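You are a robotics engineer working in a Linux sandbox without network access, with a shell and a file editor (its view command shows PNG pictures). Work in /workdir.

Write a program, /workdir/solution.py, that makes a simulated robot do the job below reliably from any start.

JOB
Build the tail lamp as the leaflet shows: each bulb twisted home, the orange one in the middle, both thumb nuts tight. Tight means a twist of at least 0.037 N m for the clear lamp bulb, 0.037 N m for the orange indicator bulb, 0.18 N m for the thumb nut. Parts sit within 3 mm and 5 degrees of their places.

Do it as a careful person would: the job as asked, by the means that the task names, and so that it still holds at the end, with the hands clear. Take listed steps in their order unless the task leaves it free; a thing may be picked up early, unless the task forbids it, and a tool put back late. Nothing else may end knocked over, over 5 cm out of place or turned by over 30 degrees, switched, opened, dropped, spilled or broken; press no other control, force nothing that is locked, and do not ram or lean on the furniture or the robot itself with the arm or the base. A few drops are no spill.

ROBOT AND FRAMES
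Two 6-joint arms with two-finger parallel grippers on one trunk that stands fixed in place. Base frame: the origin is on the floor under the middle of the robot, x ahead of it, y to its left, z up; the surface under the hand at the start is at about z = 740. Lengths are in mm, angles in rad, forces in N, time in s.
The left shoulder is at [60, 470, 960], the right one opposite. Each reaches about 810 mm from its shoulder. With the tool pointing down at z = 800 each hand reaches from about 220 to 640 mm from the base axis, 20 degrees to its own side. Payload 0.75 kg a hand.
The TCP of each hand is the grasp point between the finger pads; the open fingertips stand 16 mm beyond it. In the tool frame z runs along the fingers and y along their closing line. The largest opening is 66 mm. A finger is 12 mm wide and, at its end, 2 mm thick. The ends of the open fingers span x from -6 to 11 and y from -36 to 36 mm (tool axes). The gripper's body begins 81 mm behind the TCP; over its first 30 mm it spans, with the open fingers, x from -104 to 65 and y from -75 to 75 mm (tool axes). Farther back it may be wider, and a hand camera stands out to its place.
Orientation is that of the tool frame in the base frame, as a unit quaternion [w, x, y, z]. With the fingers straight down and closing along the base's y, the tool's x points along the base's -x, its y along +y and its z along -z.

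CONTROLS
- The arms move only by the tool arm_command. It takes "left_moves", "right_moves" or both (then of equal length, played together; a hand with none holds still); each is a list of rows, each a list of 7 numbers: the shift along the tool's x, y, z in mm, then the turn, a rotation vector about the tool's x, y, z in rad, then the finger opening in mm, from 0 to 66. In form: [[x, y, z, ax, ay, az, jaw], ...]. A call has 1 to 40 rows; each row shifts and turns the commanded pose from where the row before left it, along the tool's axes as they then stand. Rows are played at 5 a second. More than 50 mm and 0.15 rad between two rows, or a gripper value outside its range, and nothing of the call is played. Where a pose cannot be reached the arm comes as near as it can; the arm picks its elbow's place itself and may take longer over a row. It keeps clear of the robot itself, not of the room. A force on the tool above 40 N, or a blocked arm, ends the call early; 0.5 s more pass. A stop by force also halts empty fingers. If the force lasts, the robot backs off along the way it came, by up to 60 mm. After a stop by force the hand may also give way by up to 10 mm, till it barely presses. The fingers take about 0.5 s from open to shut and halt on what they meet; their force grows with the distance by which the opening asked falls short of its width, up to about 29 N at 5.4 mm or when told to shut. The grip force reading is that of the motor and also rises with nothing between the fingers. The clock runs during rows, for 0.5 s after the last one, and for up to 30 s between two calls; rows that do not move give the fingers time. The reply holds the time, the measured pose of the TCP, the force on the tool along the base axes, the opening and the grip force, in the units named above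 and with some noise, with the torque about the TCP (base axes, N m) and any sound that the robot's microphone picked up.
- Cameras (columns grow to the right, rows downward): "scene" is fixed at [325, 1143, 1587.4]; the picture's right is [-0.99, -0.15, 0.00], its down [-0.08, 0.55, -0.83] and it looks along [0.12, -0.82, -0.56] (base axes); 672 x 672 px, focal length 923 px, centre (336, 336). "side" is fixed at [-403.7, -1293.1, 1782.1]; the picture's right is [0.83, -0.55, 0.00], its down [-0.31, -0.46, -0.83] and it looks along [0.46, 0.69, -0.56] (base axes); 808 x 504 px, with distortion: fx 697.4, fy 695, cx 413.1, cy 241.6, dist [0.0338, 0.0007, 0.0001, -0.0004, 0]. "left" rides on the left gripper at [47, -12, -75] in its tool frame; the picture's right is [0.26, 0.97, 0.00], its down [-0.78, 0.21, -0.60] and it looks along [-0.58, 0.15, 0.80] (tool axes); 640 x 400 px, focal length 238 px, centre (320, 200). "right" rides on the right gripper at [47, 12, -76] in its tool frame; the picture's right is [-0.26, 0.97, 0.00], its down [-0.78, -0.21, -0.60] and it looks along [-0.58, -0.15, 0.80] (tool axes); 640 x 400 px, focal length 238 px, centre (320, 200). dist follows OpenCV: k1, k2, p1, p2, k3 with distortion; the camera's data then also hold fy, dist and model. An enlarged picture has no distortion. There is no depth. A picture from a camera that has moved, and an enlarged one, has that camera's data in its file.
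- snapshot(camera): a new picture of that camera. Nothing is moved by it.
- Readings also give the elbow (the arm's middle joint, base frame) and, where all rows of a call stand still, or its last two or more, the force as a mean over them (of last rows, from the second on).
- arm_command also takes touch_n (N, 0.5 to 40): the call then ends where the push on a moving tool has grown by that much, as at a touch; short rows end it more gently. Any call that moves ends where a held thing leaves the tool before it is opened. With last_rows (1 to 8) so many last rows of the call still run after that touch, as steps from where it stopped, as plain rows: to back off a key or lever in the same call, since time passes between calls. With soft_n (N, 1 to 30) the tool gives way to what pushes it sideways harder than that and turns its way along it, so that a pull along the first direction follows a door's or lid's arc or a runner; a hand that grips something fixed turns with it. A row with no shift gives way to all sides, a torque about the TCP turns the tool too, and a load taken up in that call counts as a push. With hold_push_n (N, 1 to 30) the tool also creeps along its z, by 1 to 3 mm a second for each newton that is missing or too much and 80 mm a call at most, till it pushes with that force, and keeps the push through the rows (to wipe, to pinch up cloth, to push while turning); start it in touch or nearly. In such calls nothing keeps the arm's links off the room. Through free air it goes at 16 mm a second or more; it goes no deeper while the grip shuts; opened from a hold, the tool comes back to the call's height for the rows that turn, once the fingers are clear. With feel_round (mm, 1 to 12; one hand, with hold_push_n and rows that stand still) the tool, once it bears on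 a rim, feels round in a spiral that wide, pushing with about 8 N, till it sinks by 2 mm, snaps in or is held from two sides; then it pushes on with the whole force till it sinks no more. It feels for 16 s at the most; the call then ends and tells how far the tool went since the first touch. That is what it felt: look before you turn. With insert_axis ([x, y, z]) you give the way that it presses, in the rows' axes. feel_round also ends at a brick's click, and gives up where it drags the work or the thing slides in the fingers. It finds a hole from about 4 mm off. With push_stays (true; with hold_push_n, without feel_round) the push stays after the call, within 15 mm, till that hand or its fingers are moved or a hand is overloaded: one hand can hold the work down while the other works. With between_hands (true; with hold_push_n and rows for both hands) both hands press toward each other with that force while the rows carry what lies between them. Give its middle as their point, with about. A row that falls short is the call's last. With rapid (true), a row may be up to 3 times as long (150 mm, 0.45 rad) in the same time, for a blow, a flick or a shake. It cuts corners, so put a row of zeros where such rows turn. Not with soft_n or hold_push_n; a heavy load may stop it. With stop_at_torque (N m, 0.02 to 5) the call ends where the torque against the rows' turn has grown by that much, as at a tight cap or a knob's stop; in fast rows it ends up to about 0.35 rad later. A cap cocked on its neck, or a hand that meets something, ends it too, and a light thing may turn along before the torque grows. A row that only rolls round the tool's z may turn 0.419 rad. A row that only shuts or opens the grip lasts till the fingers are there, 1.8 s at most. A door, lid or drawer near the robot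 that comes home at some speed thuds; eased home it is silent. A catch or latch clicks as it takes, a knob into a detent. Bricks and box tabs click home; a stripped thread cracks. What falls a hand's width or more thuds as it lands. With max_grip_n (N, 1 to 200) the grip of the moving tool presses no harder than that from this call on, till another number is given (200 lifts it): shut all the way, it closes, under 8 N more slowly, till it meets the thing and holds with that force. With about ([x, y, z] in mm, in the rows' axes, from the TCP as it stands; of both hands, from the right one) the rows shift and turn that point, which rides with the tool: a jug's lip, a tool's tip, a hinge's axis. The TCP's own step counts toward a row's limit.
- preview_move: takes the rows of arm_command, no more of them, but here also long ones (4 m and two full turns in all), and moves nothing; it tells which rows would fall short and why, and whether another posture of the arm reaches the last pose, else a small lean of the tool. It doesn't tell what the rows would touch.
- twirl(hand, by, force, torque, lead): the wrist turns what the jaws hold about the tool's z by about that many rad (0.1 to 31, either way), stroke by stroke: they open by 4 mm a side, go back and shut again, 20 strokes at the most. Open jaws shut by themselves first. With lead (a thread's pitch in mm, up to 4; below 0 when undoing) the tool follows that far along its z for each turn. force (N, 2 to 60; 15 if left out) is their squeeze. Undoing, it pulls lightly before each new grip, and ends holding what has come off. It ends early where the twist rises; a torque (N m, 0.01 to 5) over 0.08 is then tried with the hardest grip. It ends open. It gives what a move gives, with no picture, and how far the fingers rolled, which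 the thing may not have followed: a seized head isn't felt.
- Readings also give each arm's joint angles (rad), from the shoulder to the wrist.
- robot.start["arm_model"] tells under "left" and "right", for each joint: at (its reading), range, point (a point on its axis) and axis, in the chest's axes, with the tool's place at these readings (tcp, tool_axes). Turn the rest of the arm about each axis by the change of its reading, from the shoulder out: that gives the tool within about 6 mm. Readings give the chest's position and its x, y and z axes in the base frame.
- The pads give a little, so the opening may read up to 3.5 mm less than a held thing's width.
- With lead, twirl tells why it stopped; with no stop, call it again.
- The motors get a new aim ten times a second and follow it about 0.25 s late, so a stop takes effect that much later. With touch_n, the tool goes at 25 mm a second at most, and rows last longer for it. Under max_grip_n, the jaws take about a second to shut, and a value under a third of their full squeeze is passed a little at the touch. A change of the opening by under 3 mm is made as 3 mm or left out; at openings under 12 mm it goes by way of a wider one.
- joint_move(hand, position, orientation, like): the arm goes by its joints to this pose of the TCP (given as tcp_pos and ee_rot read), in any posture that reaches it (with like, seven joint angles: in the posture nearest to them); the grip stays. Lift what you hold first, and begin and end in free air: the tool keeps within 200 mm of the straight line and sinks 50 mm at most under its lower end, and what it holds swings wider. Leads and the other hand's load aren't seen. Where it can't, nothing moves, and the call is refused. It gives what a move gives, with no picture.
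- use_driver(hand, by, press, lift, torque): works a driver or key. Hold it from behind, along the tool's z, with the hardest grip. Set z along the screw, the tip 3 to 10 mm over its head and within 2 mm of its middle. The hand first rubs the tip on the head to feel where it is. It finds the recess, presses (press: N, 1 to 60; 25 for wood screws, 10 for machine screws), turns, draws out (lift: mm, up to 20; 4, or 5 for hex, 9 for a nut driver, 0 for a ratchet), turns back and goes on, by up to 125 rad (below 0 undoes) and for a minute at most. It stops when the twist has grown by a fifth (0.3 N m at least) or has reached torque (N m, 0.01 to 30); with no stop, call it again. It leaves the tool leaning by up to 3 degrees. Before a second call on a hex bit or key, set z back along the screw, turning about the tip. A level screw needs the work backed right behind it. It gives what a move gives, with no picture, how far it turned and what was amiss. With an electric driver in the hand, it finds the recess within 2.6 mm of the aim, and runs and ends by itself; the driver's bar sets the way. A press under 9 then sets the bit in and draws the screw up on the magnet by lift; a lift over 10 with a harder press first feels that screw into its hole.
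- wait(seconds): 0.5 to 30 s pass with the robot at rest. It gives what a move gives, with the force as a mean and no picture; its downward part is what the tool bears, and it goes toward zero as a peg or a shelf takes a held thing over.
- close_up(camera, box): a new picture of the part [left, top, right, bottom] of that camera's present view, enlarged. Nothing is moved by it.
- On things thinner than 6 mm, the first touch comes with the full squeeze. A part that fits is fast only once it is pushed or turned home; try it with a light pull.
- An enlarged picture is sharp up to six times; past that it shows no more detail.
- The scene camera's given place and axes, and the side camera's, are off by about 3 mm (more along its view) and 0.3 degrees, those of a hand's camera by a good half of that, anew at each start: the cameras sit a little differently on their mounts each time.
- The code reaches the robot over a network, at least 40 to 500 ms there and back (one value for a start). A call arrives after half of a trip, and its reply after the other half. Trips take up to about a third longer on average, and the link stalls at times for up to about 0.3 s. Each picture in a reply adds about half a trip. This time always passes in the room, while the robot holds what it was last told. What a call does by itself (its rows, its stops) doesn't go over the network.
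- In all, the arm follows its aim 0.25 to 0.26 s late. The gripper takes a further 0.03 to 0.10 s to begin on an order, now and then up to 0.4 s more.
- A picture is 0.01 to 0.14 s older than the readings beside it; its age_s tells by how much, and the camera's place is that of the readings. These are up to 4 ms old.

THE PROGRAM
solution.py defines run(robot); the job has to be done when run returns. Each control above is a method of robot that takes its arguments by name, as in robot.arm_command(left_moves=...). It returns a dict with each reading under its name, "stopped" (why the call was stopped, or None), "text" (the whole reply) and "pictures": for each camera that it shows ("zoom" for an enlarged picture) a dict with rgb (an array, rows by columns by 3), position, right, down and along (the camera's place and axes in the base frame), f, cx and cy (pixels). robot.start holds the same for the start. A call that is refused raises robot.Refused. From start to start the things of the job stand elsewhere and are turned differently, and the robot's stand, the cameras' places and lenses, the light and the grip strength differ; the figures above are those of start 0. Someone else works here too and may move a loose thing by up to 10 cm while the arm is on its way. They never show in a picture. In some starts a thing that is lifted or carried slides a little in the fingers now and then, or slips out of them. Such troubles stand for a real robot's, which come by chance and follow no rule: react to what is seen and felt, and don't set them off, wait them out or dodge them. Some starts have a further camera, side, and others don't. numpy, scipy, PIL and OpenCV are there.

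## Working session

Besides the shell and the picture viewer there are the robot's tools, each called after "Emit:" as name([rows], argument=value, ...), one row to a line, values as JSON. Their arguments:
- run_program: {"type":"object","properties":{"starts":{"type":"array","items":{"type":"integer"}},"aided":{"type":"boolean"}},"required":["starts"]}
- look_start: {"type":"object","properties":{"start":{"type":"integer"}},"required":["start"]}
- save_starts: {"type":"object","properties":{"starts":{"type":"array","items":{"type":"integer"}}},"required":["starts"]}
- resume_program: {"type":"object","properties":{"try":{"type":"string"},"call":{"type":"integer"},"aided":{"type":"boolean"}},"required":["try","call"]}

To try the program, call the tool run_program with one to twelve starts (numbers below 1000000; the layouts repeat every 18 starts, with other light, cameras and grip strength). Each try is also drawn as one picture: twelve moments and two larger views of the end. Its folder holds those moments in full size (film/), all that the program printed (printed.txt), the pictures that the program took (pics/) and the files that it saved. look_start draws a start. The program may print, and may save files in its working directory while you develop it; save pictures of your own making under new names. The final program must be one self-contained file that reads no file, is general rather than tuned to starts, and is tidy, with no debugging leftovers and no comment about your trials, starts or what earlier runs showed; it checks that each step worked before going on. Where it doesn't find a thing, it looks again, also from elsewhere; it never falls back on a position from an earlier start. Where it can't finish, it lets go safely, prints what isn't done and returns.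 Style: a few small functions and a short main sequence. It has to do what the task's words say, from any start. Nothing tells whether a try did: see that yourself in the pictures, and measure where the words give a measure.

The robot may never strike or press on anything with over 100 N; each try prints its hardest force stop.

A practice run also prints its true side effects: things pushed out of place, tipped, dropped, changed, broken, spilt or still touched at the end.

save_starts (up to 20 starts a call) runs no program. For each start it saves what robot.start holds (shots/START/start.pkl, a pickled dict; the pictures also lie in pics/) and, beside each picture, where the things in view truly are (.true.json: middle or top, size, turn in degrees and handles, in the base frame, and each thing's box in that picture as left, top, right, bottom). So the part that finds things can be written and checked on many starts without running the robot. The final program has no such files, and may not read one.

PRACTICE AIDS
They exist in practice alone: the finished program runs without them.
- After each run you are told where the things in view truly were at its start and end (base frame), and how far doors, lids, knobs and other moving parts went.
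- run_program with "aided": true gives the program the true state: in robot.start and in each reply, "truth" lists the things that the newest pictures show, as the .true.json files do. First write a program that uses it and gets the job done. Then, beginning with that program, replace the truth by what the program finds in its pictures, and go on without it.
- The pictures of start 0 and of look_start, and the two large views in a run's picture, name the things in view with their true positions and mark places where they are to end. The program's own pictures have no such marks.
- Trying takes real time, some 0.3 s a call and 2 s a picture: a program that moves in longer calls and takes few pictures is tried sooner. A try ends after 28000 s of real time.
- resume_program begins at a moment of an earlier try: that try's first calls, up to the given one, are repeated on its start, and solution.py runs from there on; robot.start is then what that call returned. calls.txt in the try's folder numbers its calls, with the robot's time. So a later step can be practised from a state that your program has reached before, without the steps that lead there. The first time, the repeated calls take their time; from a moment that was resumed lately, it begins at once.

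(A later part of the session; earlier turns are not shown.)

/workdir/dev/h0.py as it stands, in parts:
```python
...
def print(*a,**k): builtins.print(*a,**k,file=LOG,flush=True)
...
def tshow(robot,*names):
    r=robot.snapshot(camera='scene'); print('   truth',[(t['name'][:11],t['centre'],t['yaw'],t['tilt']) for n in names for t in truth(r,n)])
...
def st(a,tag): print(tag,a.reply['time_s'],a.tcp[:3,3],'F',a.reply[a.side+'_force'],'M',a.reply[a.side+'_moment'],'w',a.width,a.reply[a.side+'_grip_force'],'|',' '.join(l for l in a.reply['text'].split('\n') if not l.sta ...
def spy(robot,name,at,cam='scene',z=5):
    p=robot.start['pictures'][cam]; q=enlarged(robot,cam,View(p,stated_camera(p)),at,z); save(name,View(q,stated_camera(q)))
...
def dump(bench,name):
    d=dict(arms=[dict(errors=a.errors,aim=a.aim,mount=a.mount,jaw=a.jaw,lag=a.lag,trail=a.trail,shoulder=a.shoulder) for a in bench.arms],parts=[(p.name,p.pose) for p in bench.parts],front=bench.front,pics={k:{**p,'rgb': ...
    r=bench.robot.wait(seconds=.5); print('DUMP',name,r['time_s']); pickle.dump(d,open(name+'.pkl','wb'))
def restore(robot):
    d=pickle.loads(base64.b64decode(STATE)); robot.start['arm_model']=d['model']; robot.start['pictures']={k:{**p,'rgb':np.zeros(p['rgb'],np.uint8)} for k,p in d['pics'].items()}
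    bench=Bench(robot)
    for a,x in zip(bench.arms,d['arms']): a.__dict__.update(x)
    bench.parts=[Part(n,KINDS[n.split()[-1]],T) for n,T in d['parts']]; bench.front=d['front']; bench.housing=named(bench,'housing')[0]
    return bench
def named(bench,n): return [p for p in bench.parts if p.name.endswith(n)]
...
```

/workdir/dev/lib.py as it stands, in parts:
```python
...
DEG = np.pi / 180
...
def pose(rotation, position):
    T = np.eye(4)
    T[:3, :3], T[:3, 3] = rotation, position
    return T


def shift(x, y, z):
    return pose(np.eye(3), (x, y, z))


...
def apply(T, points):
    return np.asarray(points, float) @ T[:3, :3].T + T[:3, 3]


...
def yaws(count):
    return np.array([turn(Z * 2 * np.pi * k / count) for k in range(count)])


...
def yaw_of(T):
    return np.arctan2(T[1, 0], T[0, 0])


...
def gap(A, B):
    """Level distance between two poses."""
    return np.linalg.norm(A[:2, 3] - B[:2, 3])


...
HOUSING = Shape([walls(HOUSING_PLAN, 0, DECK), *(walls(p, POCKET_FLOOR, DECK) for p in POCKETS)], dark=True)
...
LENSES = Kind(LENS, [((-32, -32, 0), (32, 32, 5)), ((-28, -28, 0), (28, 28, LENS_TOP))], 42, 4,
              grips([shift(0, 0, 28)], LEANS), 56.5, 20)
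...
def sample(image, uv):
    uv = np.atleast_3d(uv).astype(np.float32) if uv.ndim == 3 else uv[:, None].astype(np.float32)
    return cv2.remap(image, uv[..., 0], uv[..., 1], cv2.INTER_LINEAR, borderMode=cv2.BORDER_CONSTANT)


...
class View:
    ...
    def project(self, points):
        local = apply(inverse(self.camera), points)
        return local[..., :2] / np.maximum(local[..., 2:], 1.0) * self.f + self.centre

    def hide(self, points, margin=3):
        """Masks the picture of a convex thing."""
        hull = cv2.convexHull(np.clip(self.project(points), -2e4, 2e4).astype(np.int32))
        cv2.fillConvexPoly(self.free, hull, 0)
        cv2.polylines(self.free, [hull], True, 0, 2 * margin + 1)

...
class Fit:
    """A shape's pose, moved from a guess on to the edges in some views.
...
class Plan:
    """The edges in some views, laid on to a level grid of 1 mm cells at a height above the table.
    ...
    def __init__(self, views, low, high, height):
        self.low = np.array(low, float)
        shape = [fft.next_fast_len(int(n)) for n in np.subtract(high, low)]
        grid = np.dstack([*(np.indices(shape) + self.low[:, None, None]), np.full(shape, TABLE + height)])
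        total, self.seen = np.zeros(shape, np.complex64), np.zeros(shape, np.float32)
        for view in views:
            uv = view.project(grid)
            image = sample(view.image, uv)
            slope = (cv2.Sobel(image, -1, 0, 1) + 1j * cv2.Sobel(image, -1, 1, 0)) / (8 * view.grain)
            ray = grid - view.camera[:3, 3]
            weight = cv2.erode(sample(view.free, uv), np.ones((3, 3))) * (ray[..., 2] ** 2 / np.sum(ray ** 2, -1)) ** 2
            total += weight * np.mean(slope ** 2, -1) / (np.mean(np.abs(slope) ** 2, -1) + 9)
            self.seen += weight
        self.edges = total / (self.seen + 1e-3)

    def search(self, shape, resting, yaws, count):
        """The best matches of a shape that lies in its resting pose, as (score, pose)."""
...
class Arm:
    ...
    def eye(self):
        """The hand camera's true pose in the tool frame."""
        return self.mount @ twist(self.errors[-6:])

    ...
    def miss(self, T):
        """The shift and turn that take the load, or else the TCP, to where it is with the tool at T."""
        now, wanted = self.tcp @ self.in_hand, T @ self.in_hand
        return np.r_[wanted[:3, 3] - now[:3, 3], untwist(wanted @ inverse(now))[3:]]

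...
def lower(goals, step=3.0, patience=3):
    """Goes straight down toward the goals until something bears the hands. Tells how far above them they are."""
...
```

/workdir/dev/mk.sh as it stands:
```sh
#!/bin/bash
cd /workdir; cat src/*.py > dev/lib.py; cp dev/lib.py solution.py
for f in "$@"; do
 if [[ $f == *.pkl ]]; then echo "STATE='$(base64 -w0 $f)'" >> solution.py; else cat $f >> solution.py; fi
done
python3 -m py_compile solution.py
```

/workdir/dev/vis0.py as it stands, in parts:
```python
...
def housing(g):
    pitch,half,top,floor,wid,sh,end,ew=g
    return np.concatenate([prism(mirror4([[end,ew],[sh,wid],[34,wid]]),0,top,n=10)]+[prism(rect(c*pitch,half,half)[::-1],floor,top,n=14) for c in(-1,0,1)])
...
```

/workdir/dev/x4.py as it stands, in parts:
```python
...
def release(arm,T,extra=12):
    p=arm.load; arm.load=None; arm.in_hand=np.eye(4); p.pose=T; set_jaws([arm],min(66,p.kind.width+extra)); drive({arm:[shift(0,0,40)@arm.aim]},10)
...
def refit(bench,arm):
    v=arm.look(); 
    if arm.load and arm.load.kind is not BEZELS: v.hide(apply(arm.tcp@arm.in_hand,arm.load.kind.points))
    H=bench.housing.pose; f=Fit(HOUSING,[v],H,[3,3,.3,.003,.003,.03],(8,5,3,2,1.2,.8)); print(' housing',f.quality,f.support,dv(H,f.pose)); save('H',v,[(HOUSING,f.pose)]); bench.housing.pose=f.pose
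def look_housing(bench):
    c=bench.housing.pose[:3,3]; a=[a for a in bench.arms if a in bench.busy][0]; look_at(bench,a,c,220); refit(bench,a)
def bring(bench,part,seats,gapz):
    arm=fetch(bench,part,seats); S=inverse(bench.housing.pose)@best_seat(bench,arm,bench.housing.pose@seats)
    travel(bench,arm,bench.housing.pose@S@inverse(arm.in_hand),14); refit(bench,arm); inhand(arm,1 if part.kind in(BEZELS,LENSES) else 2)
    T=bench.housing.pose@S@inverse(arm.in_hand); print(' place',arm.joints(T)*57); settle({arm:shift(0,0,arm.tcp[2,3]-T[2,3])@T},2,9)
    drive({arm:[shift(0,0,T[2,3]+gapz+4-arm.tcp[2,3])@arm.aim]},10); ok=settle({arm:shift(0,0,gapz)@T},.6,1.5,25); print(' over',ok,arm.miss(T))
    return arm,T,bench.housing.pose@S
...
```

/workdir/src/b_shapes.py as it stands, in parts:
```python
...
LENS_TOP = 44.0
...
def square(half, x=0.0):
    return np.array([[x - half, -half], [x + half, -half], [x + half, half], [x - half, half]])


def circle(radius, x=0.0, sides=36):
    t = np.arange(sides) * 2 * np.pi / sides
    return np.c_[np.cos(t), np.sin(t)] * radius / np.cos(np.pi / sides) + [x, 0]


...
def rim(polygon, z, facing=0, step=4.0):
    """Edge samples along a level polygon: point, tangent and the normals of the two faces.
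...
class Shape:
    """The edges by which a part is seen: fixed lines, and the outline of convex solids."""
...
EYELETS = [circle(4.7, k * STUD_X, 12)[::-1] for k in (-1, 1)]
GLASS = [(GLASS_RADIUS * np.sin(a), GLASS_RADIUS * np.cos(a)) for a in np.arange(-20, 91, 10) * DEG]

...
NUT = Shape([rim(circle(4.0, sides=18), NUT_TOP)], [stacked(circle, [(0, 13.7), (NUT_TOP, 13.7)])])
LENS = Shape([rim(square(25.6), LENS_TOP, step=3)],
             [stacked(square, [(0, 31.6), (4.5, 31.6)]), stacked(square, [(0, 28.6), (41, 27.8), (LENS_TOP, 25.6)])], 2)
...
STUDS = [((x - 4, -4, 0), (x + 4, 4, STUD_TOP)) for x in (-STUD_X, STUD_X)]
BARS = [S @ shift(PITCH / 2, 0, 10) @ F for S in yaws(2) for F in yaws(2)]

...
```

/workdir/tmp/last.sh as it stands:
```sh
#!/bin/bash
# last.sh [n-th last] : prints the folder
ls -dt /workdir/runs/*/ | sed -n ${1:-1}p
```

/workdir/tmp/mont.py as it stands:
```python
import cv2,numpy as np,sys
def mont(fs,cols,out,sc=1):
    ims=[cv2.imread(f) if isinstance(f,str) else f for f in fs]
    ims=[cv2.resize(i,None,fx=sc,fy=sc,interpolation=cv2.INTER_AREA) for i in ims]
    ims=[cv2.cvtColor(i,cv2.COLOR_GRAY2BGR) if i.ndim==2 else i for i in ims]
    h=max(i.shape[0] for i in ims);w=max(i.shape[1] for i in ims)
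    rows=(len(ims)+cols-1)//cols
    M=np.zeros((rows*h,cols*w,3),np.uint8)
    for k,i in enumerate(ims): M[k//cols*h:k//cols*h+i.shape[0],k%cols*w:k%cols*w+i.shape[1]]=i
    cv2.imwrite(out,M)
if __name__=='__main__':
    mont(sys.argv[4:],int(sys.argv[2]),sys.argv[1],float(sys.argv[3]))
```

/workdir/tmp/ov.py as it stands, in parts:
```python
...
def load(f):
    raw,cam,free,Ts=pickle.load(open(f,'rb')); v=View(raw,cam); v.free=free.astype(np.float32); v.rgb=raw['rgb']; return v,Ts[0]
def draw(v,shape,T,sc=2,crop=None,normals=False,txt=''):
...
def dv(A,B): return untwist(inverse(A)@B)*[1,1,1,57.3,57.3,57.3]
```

Emit:
resume_program(try="024_start13", call=164, aided=true)

```text
start 13: the program ran to its end; ended at 519 s after 133 calls; force stops 0; side effects: none; picture: runs/028_start13/film.png
truly, at the start (base frame, mm): lamp housing middle [365.0, 19.0, 763.0], turned 80.0 degrees; red lens middle [236.0, 176.0, 762.0], turned 76.0 degrees; orange lens middle [326.0, 375.0, 762.0], turned -172.0 degrees; clear lens middle [356.0, 253.0, 762.0], turned -4.0 degrees; lamp bezel middle [490.0, -13.0, 744.0], turned -89.0 degrees; clear lamp bulb middle [252.0, -68.0, 751.0], turned 131.0 degrees; orange indicator bulb middle [223.0, -365.0, 751.0], turned -130.0 degrees; clear lamp bulb middle [432.0, -346.0, 751.0], turned -86.0 degrees; thumb nut middle [413.0, -256.0, 748.0], turned 156.0 degrees; thumb nut middle [381.0, -186.0, 748.0], turned 6.0 degrees; bulb block middle [350.0, -340.0, 748.0], turned -90.0 degrees; leaflet middle [724.0, 47.0, 873.0], turned -81.0 degrees
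truly, at the end (base frame, mm): lamp housing middle [361.0, 24.0, 763.0], turned 80.0 degrees; red lens middle [350.0, -35.0, 778.0], turned 170.0 degrees; orange lens middle [362.0, 32.0, 778.0], turned -100.0 degrees; clear lens middle [374.0, 102.0, 782.0], turned -100.0 degrees; lamp bezel middle [490.0, -13.0, 744.0], turned -89.0 degrees; clear lamp bulb middle [350.0, -34.0, 771.0], turned -31.0 degrees; orange indicator bulb middle [362.0, 33.0, 771.0], turned 161.0 degrees; clear lamp bulb middle [374.0, 100.0, 771.0], turned -113.0 degrees; thumb nut middle [413.0, -256.0, 748.0], turned 156.0 degrees; thumb nut middle [381.0, -186.0, 748.0], turned 6.0 degrees; bulb block middle [350.0, -340.0, 748.0], turned -90.0 degrees; leaflet middle [724.0, 47.0, 873.0], turned -81.0 degrees
```

```bash
cd /workdir && cat $(tmp/last.sh)/log.txt
```

```text
inspect red lens 0.51 0.9519231 [ 1.1  1.3 -0.5]
 plan left 0.0 [-52.2  40.2  98.8 -12.8  54.9 -29.5] lean 18.0 None
 hover 0.8767123 [-0.   0.2 -0.2 -0.  -0.1 -0.1]
 at True [ 0.3 -0.3 -0.5 -0.   0.  -0. ]
 grip 359.8 [240.7 177.3 774.5] F [-1.1, -0.6, 2.7] M [-0.14, -0.06, 0.19] w 55.4 19.0 | 
 lift 361.4 [237.  182.7 800.9] F [-0.2, 1.0, -6.1] M [-0.14, -0.02, -0.04] w 55.4 19.2 | 
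 inhand 0.9121622 [ 0.7  0.1 -0.  -1.1  0.  -0.1]
 housing 0.9637306 186.0 [-0.7  0.  -0.  -0.  -0.1  0.1]
 inhand 0.91034484 [-0.3  0.1  0.3  0.2  0.4 -0. ]
True True [-0.2  0.2  0.8 -0.   0.  -0. ]
A 382.3 [354.1 -35.6 796.3] F [-0.4, 1.2, -0.7] M [0.12, 0.04, -0.06] w 55.4 19.4 | 
   truth [('red lens', [355.0, -41.0, 785.0], 171.0, 8), ('lamp housin', [364.0, 18.0, 763.0], 81.0, 0)]
True [ 0.6  0.3  0.4 -0.  -0.  -0. ]
B 395.0 [350.  -30.8 796.7] F [-2.0, 2.9, 2.4] M [-0.06, 0.02, -0.04] w 55.4 19.2 | 
   truth [('red lens', [350.0, -36.0, 786.0], 171.0, 7), ('lamp housin', [362.0, 20.0, 763.0], 80.0, 0)]
   truth [('red lens', [351.0, -38.0, 778.0], 170.0, 0), ('lamp housin', [362.0, 20.0, 763.0], 80.0, 0)]
 housing 0.9163498 241.0 [ 2.3  2.4 -0.  -0.  -0.  -0.5]
inspect orange lens 0.63 0.9419534 [ 2.7  1.8 -0.3]
 plan left 0.0 [-16.8  29.8 117.   -4.9  40.6 -20. ] lean 9.0 None
 hover 0.94570136 [-0.1  0.3  0.  -0.  -0.   0. ]
 at True [ 0.2  0.1  0.2  0.  -0.  -0. ]
 grip 419.7 [331.5 377.5 774.8] F [2.1, 0.5, 7.1] M [-0.08, 0.12, 0.06] w 55.8 18.1 | 
 lift 421.4 [324.6 378.5 804.1] F [1.6, 0.5, -7.6] M [-0.08, -0.11, -0.02] w 55.8 18.6 | 
 inhand 0.96 [-0.1  0.3  0.7 -0.7 -0.  -0.3]
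 housing 0.71590906 63.0 [-0.  -0.1  0.   0.   0.   0. ]
 inhand 0.758955 [-1.5 -0.1  1.2 -0.4  1.9 -0.6]
True True [ 0.1 -0.4  0.4 -0.   0.   0. ]
A 437.3 [363.9  34.3 795.1] F [-0.8, 1.5, 4.9] M [0.25, -0.06, 0.13] w 55.8 18.5 | 
   truth [('orange lens', [364.0, 29.0, 784.0], -100.0, 6), ('lamp housin', [362.0, 20.0, 763.0], 80.0, 0)]
True [ 0.2 -0.3  0.6  0.   0.   0. ]
B 449.9 [360.3  39.4 795. ] F [3.5, -4.7, -1.1] M [0.07, 0.11, -0.1] w 55.8 18.9 | 
   truth [('orange lens', [360.0, 34.0, 784.0], -100.0, 6), ('lamp housin', [360.0, 24.0, 763.0], 81.0, 0)]
   truth [('orange lens', [361.0, 32.0, 778.0], -99.0, 0), ('lamp housin', [360.0, 24.0, 763.0], 81.0, 0)]
 housing 0.7777778 203.0 [ 3.7  3.1 -0.  -0.   0.   0.5]
inspect clear lens 0.4 0.4401737 [ 7.9  0.9 -0.2]
 plan left 0.0 [-33.2  40.3  96.3  -4.8  50.5 -25.1] lean 9.0 None
 hover 0.5818557 [ 0.9  0.1 -0.2 -0.   0.  -0.1]
 at True [-0.9  0.4 -0.7 -0.   0.   0. ]
 grip 472.5 [368.7 253.2 775.8] F [2.5, -2.2, 4.9] M [0.26, 0.06, -0.13] w 55.4 18.6 | 
 lift 474.1 [362.5 257.5 800.9] F [2.1, -0.9, -5.9] M [-0.11, -0.06, -0.09] w 55.4 18.7 | 
 inhand 0.4114831 [-0.5  0.1 -0.2 -0.8  2.3 -0.2]
 housing 0.6418337 80.22922 [-0.6 -0.1  0.1  0.   0.  -0.1]
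 inhand 0.3482313 [-1.   0.  -0.5 -0.3  1.6  0.3]
True True [ 0.7 -0.7  0.2 -0.   0.   0. ]
A 495.3 [371.7  95.7 798.9] F [-3.9, 5.4, -0.2] M [0.09, -0.05, 0.0] w 55.4 18.5 | 
   truth [('clear lens', [372.0, 108.0, 787.0], -100.0, 5), ('lamp housin', [360.0, 24.0, 763.0], 81.0, 0)]
True [ 0.2  0.5  0.3  0.  -0.   0. ]
B 506.6 [375.7  89.8 798.9] F [2.1, -5.4, -3.6] M [-0.16, 0.02, -0.15] w 55.4 18.8 | 
   truth [('clear lens', [376.0, 102.0, 786.0], -100.0, 5), ('lamp housin', [361.0, 24.0, 763.0], 80.0, 0)]
   truth [('clear lens', [374.0, 102.0, 782.0], -100.0, 6), ('lamp housin', [361.0, 24.0, 763.0], 80.0, 0)]
 housing 0.6382922 171.70059 [ 0.4 -1.  -0.2 -0.   0.  -0.4]
DUMP lenses 518.6
```

```bash
cd /workdir && d=$(tmp/last.sh); python3 tmp/mont.py tmp/m.png 3 0.8 $d/v00{3,4}*.jpg $d/v013*.jpg $d/v01{7,8,9}*.jpg $d/v02{1,3,4}*.jpg
```

```text
(no output)
```

View /workdir/tmp/m.png

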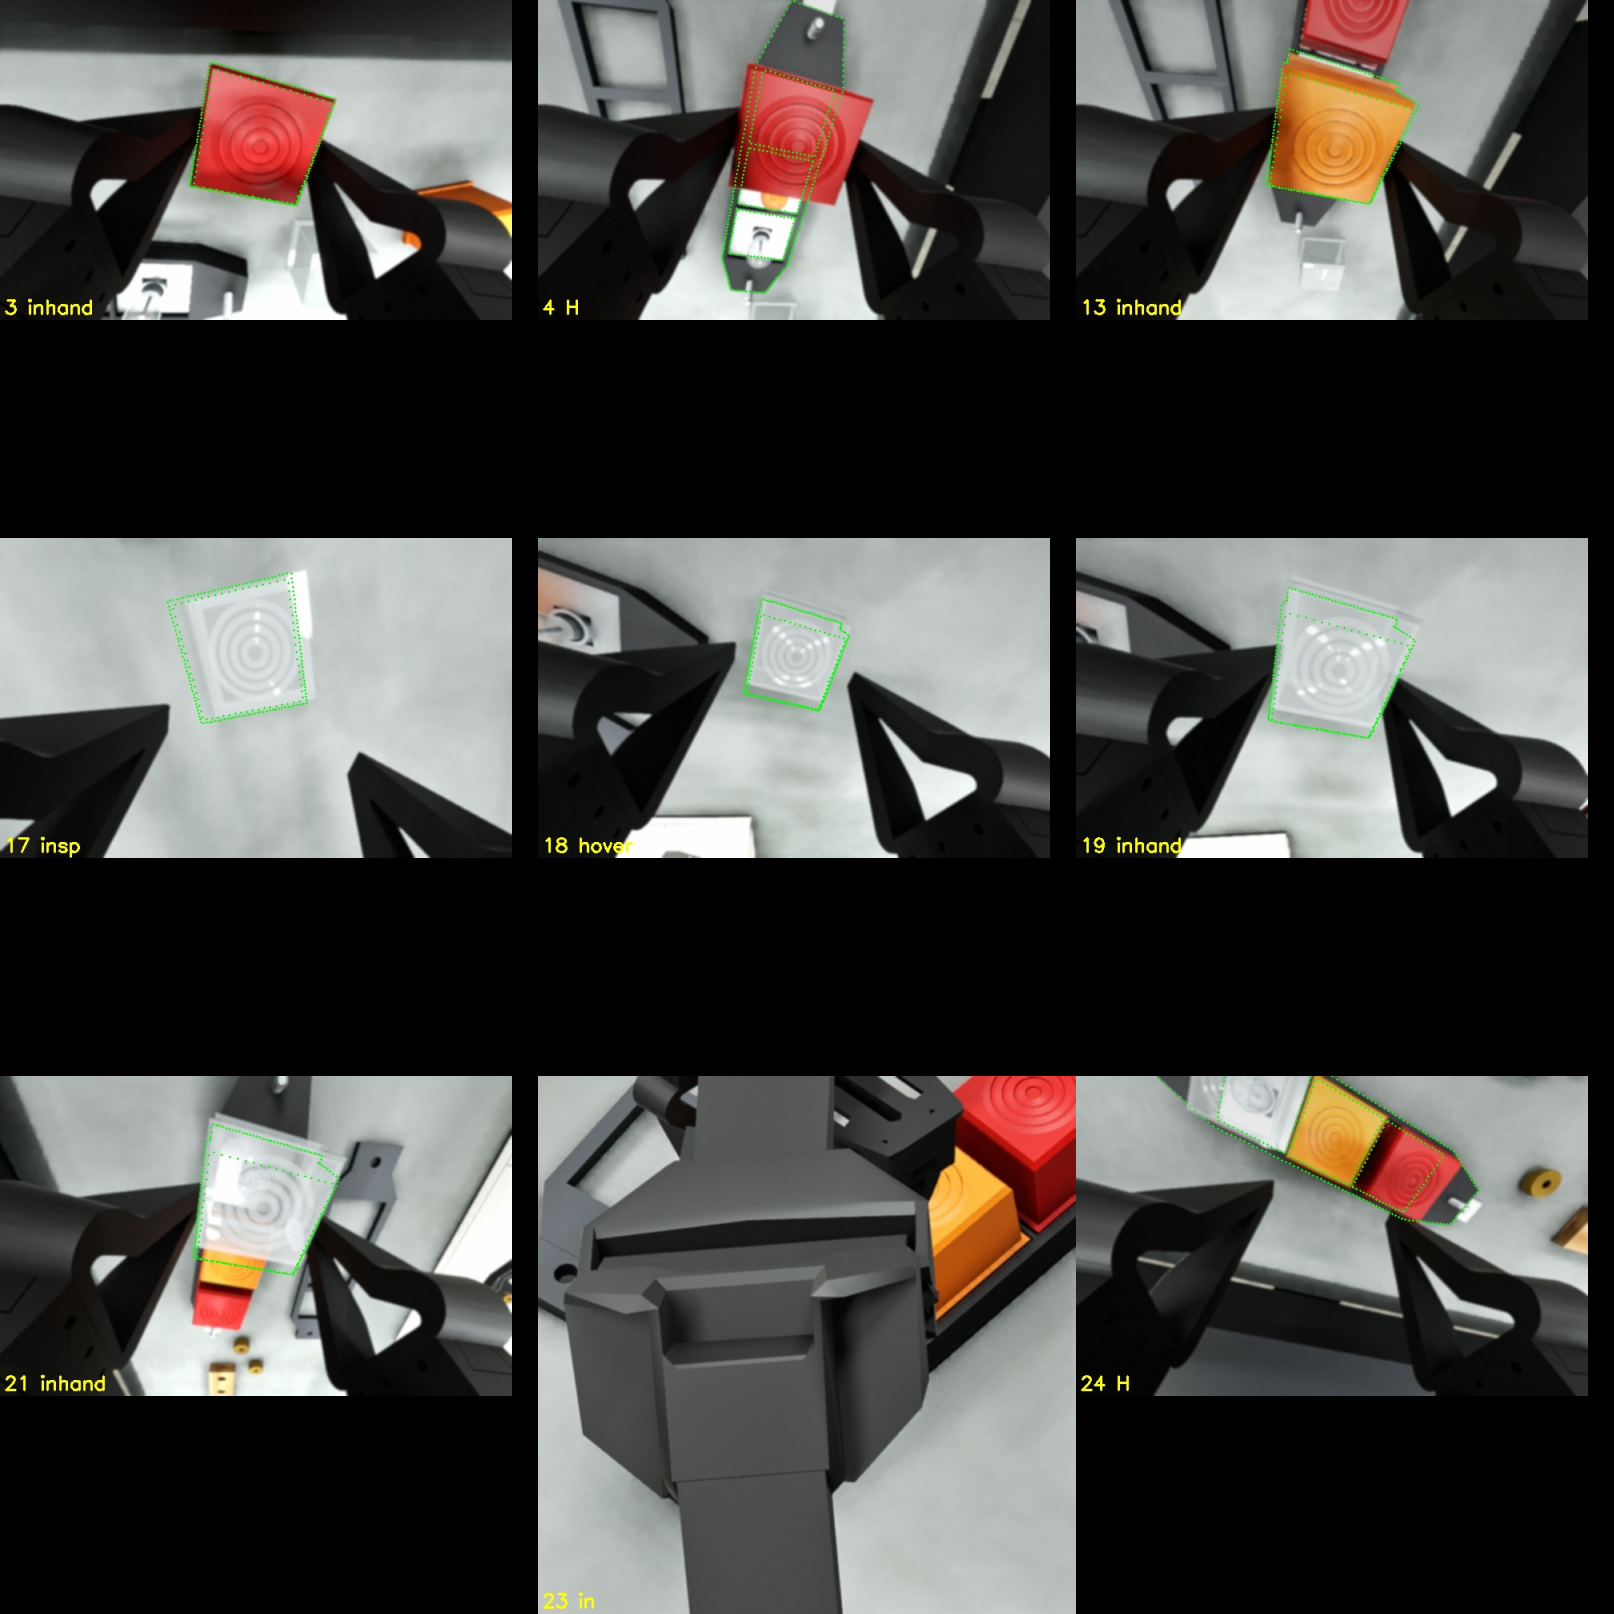

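```bash
cd /workdir && cat tmp/ov.py; cat > tmp/r1.py <<'E'
import sys; sys.path[:0]=['/workdir/dev','/workdir/tmp']
from ov import *
import glob
d='runs/028_start13/'; out=[]
for n in ('001','003','009','011','017','019'):
    v,Ts=load(glob.glob(d+f'v{n}*.pk')[0]); T=Ts[0]
    g=np.arange(-40,40,.16); G=np.dstack([*np.meshgrid(g,g),np.full((500,500),44.5)])
    im=sample(v.image,v.project(apply(T,G)))
    m=im.mean((0,1)); 
    if n>'016': im=(im-m)*3+128
    out.append(np.clip(im,0,255).astype(np.uint8))
cv2.imwrite('tmp/m.png',np.vstack([np.hstack(out[:3]),np.hstack(out[3:])])[:,:,::-1])
E
python3 tmp/r1.py
```

```text
import sys,pickle,glob; sys.path[:0]=['/workdir/dev','/workdir/tmp']
from lib import *; from mont import mont
np.set_printoptions(precision=1,suppress=True,linewidth=200)
def load(f):
    raw,cam,free,Ts=pickle.load(open(f,'rb')); v=View(raw,cam); v.free=free.astype(np.float32); v.rgb=raw['rgb']; return v,Ts[0]
def draw(v,shape,T,sc=2,crop=None,normals=False,txt=''):
    im=cv2.resize(v.rgb[:,:,::-1],None,fx=sc,fy=sc).copy(); P,N=shape.outline(apply(inverse(T),v.camera[:3,3])); U=(v.project(apply(T,P))+.5)*sc-.5; W=(v.project(apply(T,P+2*N))+.5)*sc-.5
    for u,w in zip(U,W):
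        if np.abs(u).max()<5000:
            cv2.circle(im,tuple(int(round(x)) for x in u),1,(0,255,0),-1)
            if normals: cv2.line(im,tuple(int(round(x)) for x in u),tuple(int(round(x)) for x in w),(255,0,0))
    if crop:
        c=(U.min(0)+U.max(0))/2; im=cv2.getRectSubPix(im,(crop,crop),tuple(map(float,np.round(c)+.5)))
    cv2.putText(im,txt,(3,14),0,.5,(0,255,255),1); return im
def dv(A,B): return untwist(inverse(A)@B)*[1,1,1,57.3,57.3,57.3]Traceback (most recent call last):
  File "/workdir/tmp/r1.py", line 8, in <module>
    im=sample(v.image,v.project(apply(T,G)))
                                ~~~~~^^^^^
  File "/workdir/dev/lib.py", line 56, in apply
    return np.asarray(points, float) @ T[:3, :3].T + T[:3, 3]
                                       ~^^^^^^^^
IndexError: too many indices for array: array is 1-dimensional, but 2 were indexed
```

View /workdir/tmp/m.png

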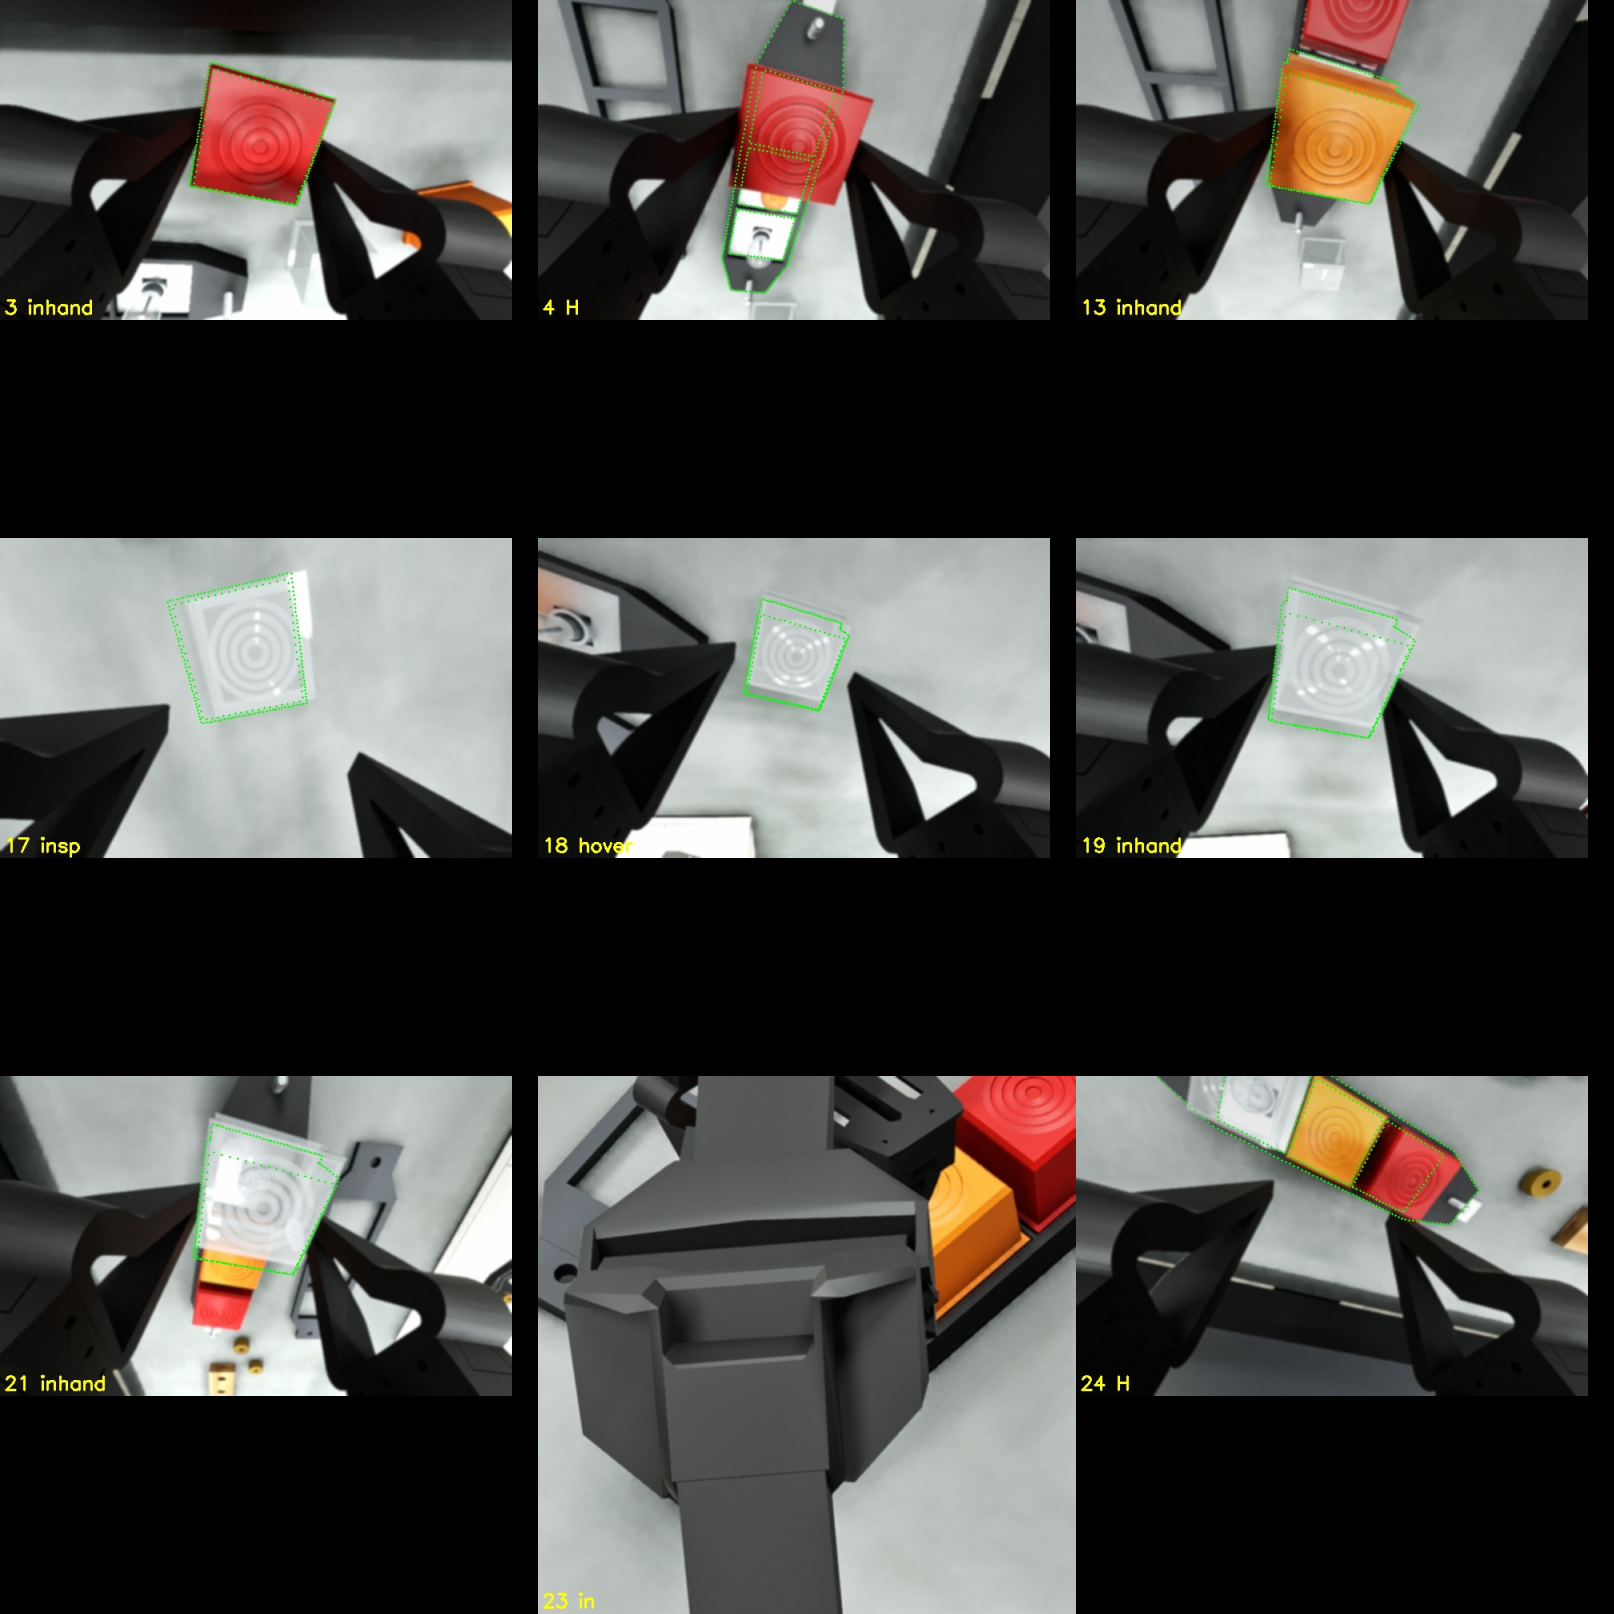

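```bash
cd /workdir && sed -i 's/v,Ts=load(\(.*\)); T=Ts\[0\]/v,T=load(\1)/' tmp/r1.py && python3 tmp/r1.py && echo ok
```

```text
ok
```

View /workdir/tmp/m.png

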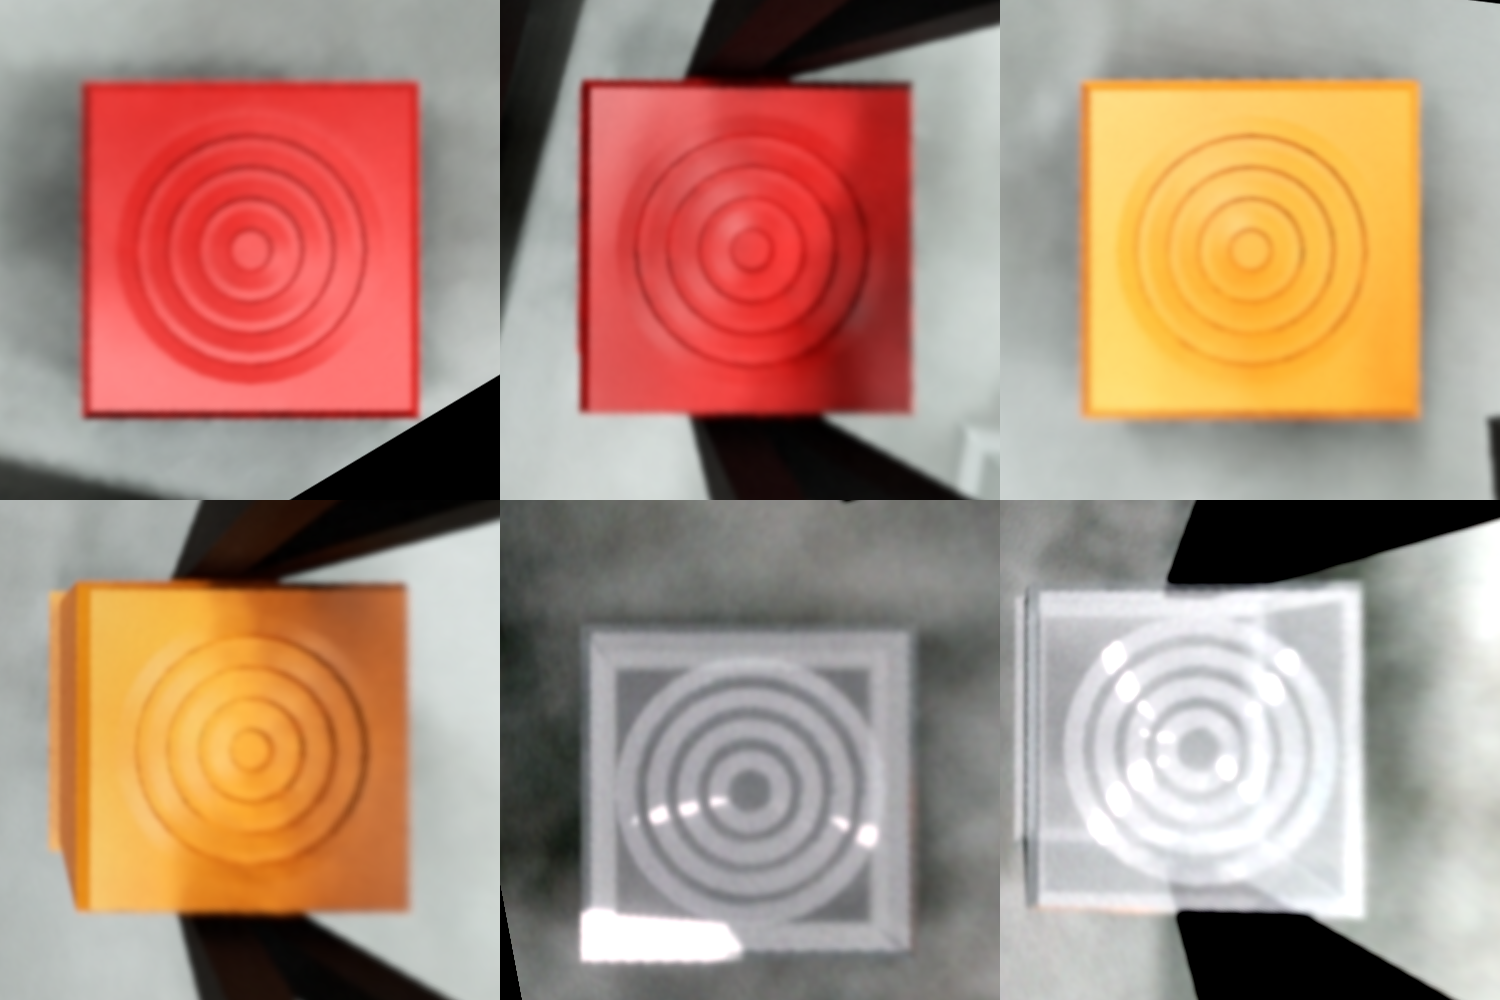

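```bash
cd /workdir
python3 - <<'E'
s=open('src/b_shapes.py').read()
s=s.replace("LENS = Shape([rim(square(25.6), LENS_TOP, step=3)],","LENS = Shape([rim(square(25.6), LENS_TOP, step=3), *(rim(circle(r, sides=int(1.5 * r) + 4), 44.4, step=9) for r in RINGS)],")
s=s.replace("GLASS = [","RINGS = [edge + 5.05 * k for k in range(4) for edge in (3.1, 6.2)]\nGLASS = [")
s=s.replace("np.dstack([*(np.indices","np.dstack([*(np.indices")
open('src/b_shapes.py','w').write(s)
E
dev/mk.sh; cat > tmp/r2.py <<'E'
import sys,time; sys.path[:0]=['/workdir/dev','/workdir/tmp']
from ov import *
d='runs/028_start13/'; out=[]
for n in ('001','002','009','010','017','018'):
    v,T=load(glob.glob(d+f'v{n}*.pk')[0]); c=T[:2,3]
    m=Plan([v],c-80,c+80,44).search(LENS,np.eye(4),np.arange(0,90,5)*DEG,3); print(n,[round(s,2) for s,_ in m],m[0][1][:2,3],yaw_of(m[0][1])/DEG)
    for R in((4,3,2,1.2,.8),(1.5,1.2,.8,.8),(1,.8,.6)):
        t=time.time(); f=Fit(LENS,[v],m[0][1],[3,3,.3,.003,.003,.1],R); print('   ',round(f.quality,2),dv(m[0][1],f.pose),round(time.time()-t,3))
    out.append(draw(v,LENS,f.pose,2,400))
cv2.imwrite('tmp/m.png',np.vstack([np.hstack(out[:3]),np.hstack(out[3:])]))
E
python3 tmp/r2.py
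```

```text
001 [0.62, 0.22, 0.21] [237.1 177.3] 75.0
    0.9 [-0.   0.  -0.5  0.  -0.   1.2] 0.016
    0.91 [-0.   0.  -0.6  0.  -0.   1.2] 0.011
    0.85 [-0.   0.  -0.5  0.   0.   0.9] 0.008
002 [0.51, 0.24, 0.22] [237.1 178.5] 75.0
    0.74 [-0.9 -0.  -0.4 -0.  -0.   1.1] 0.013
    0.75 [-0.7 -0.1 -0.1 -0.1  0.   0.7] 0.011
    0.71 [-0.4 -0.2  0.  -0.1  0.1  0.2] 0.008
009 [0.67, 0.25, 0.18] [328.7 375.8] 10.0
    0.8 [ 0.2  1.  -0.3  0.  -0.  -2.4] 0.018
    0.8 [ 0.2  0.9 -0.3  0.  -0.  -2.4] 0.011
    0.74 [ 0.1  0.7 -0.2  0.1 -0.  -1.8] 0.008
010 [0.57, 0.22, 0.17] [329.6 376.1] 5.0
    0.73 [-1.   1.  -0.1  0.  -0.1  2.5] 0.014
    0.69 [-0.7  0.6 -0.   0.  -0.   1.7] 0.01
    0.67 [-0.5  0.4  0.1  0.1  0.   0.9] 0.009
017 [0.57, 0.16, 0.12] [356.9 253.9] 85.0
    0.75 [ 0.6 -0.5 -0.1  0.  -0.   0.3] 0.015
    0.73 [ 0.6 -0.5 -0.1  0.  -0.   0.3] 0.011
    0.73 [ 0.5 -0.4 -0.2  0.  -0.   0.2] 0.008
018 [0.46, 0.14, 0.12] [356.8 254. ] 85.0
    0.89 [ 0.6 -0.4 -0.1 -0.1 -0.   0.3] 0.014
    0.9 [ 0.6 -0.4 -0.2 -0.1 -0.   0.4] 0.012
    0.91 [ 0.5 -0.4 -0.2 -0.1 -0.   0.3] 0.01
```

```bash
cd /workdir && python3 - <<'E'
s=open('dev/x4.py').read()
s=s.replace("    H=bench.housing.pose; f=Fit(HOUSING","    for p in bench.parts:\n        if p.kind is LENSES and p is not arm.load and gap(p.pose,bench.housing.pose)<80:\n            for b in p.kind.boxes: v.hide(apply(p.pose,b),1)\n    H=bench.housing.pose; f=Fit(HOUSING")
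open('dev/x4.py','w').write(s)
E
dev/mk.sh tmp/s13bulbs.pkl dev/h0.py dev/x4.py dev/x9.py
```

```text
(no output)
```

Emit:
resume_program(try="024_start13", call=164, aided=true)

```text
start 13: the program ran to its end; ended at 511 s after 128 calls; force stops 0; side effects: none; picture: runs/029_start13/film.png
truly, at the start (base frame, mm): lamp housing middle [365.0, 19.0, 763.0], turned 80.0 degrees; red lens middle [236.0, 176.0, 762.0], turned 76.0 degrees; orange lens middle [326.0, 375.0, 762.0], turned -172.0 degrees; clear lens middle [356.0, 253.0, 762.0], turned -4.0 degrees; lamp bezel middle [490.0, -13.0, 744.0], turned -89.0 degrees; clear lamp bulb middle [252.0, -68.0, 751.0], turned 131.0 degrees; orange indicator bulb middle [223.0, -365.0, 751.0], turned -130.0 degrees; clear lamp bulb middle [432.0, -346.0, 751.0], turned -86.0 degrees; thumb nut middle [413.0, -256.0, 748.0], turned 156.0 degrees; thumb nut middle [381.0, -186.0, 748.0], turned 6.0 degrees; bulb block middle [350.0, -340.0, 748.0], turned -90.0 degrees; leaflet middle [724.0, 47.0, 873.0], turned -81.0 degrees
truly, at the end (base frame, mm): lamp housing middle [363.0, 20.0, 763.0], turned 80.0 degrees; red lens middle [353.0, -39.0, 778.0], turned 170.0 degrees; orange lens middle [364.0, 28.0, 778.0], turned -100.0 degrees; clear lens middle [377.0, 95.0, 778.0], turned -101.0 degrees; lamp bezel middle [490.0, -13.0, 744.0], turned -89.0 degrees; clear lamp bulb middle [352.0, -39.0, 771.0], turned -32.0 degrees; orange indicator bulb middle [365.0, 28.0, 771.0], turned 161.0 degrees; clear lamp bulb middle [377.0, 95.0, 771.0], turned -113.0 degrees; thumb nut middle [413.0, -256.0, 748.0], turned 156.0 degrees; thumb nut middle [381.0, -186.0, 748.0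], turned 6.0 degrees; bulb block middle [350.0, -340.0, 748.0], turned -90.0 degrees; leaflet middle [724.0, 47.0, 873.0], turned -81.0 degrees
```

```bash
cd /workdir && tail -28 $(tmp/last.sh)/log.txt; tail -1 $(tmp/last.sh)/calls.txt
```

```text
 housing 0.8775132 36.855553 [-0.2  0.1 -0.  -0.   0.   0.1]
 inhand 0.8344165 [ 0.1  0.1  0.2 -0.1  0.   0.1]
True True [-0.9 -0.1  0.4 -0.   0.   0. ]
A 434.9 [365.1  31.  795.4] F [2.9, -3.8, -0.3] M [0.02, -0.11, -0.12] w 55.8 18.1 | 
   truth [('orange lens', [366.0, 28.0, 785.0], -100.0, 8), ('lamp housin', [363.0, 20.0, 763.0], 80.0, 0)]
True [-0.6 -0.2 -0.2 -0.   0.   0. ]
B 445.1 [361.3  36.1 796. ] F [2.7, -3.1, -1.0] M [0.04, 0.13, 0.06] w 55.8 18.0 | 
   truth [('orange lens', [362.0, 33.0, 786.0], -100.0, 8), ('lamp housin', [361.0, 22.0, 763.0], 80.0, 0)]
   truth [('orange lens', [362.0, 30.0, 778.0], -100.0, 0), ('lamp housin', [361.0, 22.0, 763.0], 80.0, 0)]
 housing 0.95035464 134.0 [ 2.2  2.  -0.1  0.   0.1  0. ]
inspect clear lens 0.57 0.7498281 [ 1.5  1.3 -0.2]
 plan left 0.0 [-33.7  39.6  97.6  -4.9  49.8 -25.2] lean 9.0 None
 hover 0.90381503 [ 0.1  0.4  0.   0.  -0.2 -0. ]
 at True [ 0.1 -0.   0.5  0.  -0.  -0. ]
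 grip 468.9 [361.2 253.9 775.7] F [2.4, -2.0, -0.1] M [-0.03, -0.14, 0.09] w 55.8 17.8 | 
 lift 470.5 [358.3 255.5 808. ] F [0.5, 0.8, -7.3] M [-0.11, -0.09, -0.02] w 55.8 18.3 | 
 inhand 0.87667614 [ 0.4  0.3  0.  -0.7 -0.2  0.2]
 housing 0.88095236 37.0 [-0.3 -0.2  0.   0.   0.   0.1]
 inhand 0.832409 [-0.2  0.1  0.3 -0.1  0.3  0. ]
True True [ 0.9 -0.2  0.6  0.  -0.  -0. ]
A 487.2 [373.4  93.6 795.9] F [0.2, 0.1, -0.3] M [0.05, 0.06, 0.16] w 55.8 18.2 | 
   truth [('clear lens', [373.0, 98.0, 785.0], -99.0, 7), ('lamp housin', [361.0, 22.0, 763.0], 80.0, 0)]
True [-0.6 -0.2 -0.2  0.  -0.  -0. ]
B 499.9 [378.4  88.7 796.7] F [-8.5, 11.1, 0.7] M [-0.08, -0.13, 0.06] w 55.8 18.8 | 
   truth [('clear lens', [377.0, 93.0, 786.0], -99.0, 7), ('lamp housin', [363.0, 20.0, 763.0], 80.0, 0)]
   truth [('clear lens', [377.0, 95.0, 778.0], -101.0, 0), ('lamp housin', [363.0, 20.0, 763.0], 80.0, 0)]
 housing 0.8703704 47.0 [-1.4 -2.3 -0.   0.   0.  -0.9]
DUMP lenses 510.8
292 510.8 s wait
```

```bash
cd /workdir && cp runs/029_start13/lenses.pkl tmp/s13lens.pkl; sed -i 's/shift(PITCH \/ 2, 0, 10)/shift(PITCH \/ 2, 0, 11.5)/' src/b_shapes.py; cat > dev/x10.py <<'E'
def do_bezel(bench,part):
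    robot=bench.robot
    arm,T,S=bring(bench,part,shift(0,0,55.5)@yaws(2),7); spy(robot,'over',S[:3,3],z=3.5); tshow(robot,'bezel','housing')
    print(' lower',lower({arm:T}),arm.miss(T)*[1,1,1,57,57,57]); st(arm,' down'); tshow(robot,'bezel','housing'); release(arm,S,5); tshow(robot,'bezel','housing'); spy(robot,'in',S[:3,3],z=3.5); look_housing(bench)
    part.pose=bench.housing.pose@shift(0,0,20)
def run(robot):
    bench=restore(robot)
    do_bezel(bench,named(bench,'bezel')[0])
    dump(bench,'bezel')
E
dev/mk.sh tmp/s13lens.pkl dev/h0.py dev/x4.py dev/x10.py
```

```text
(no output)
```

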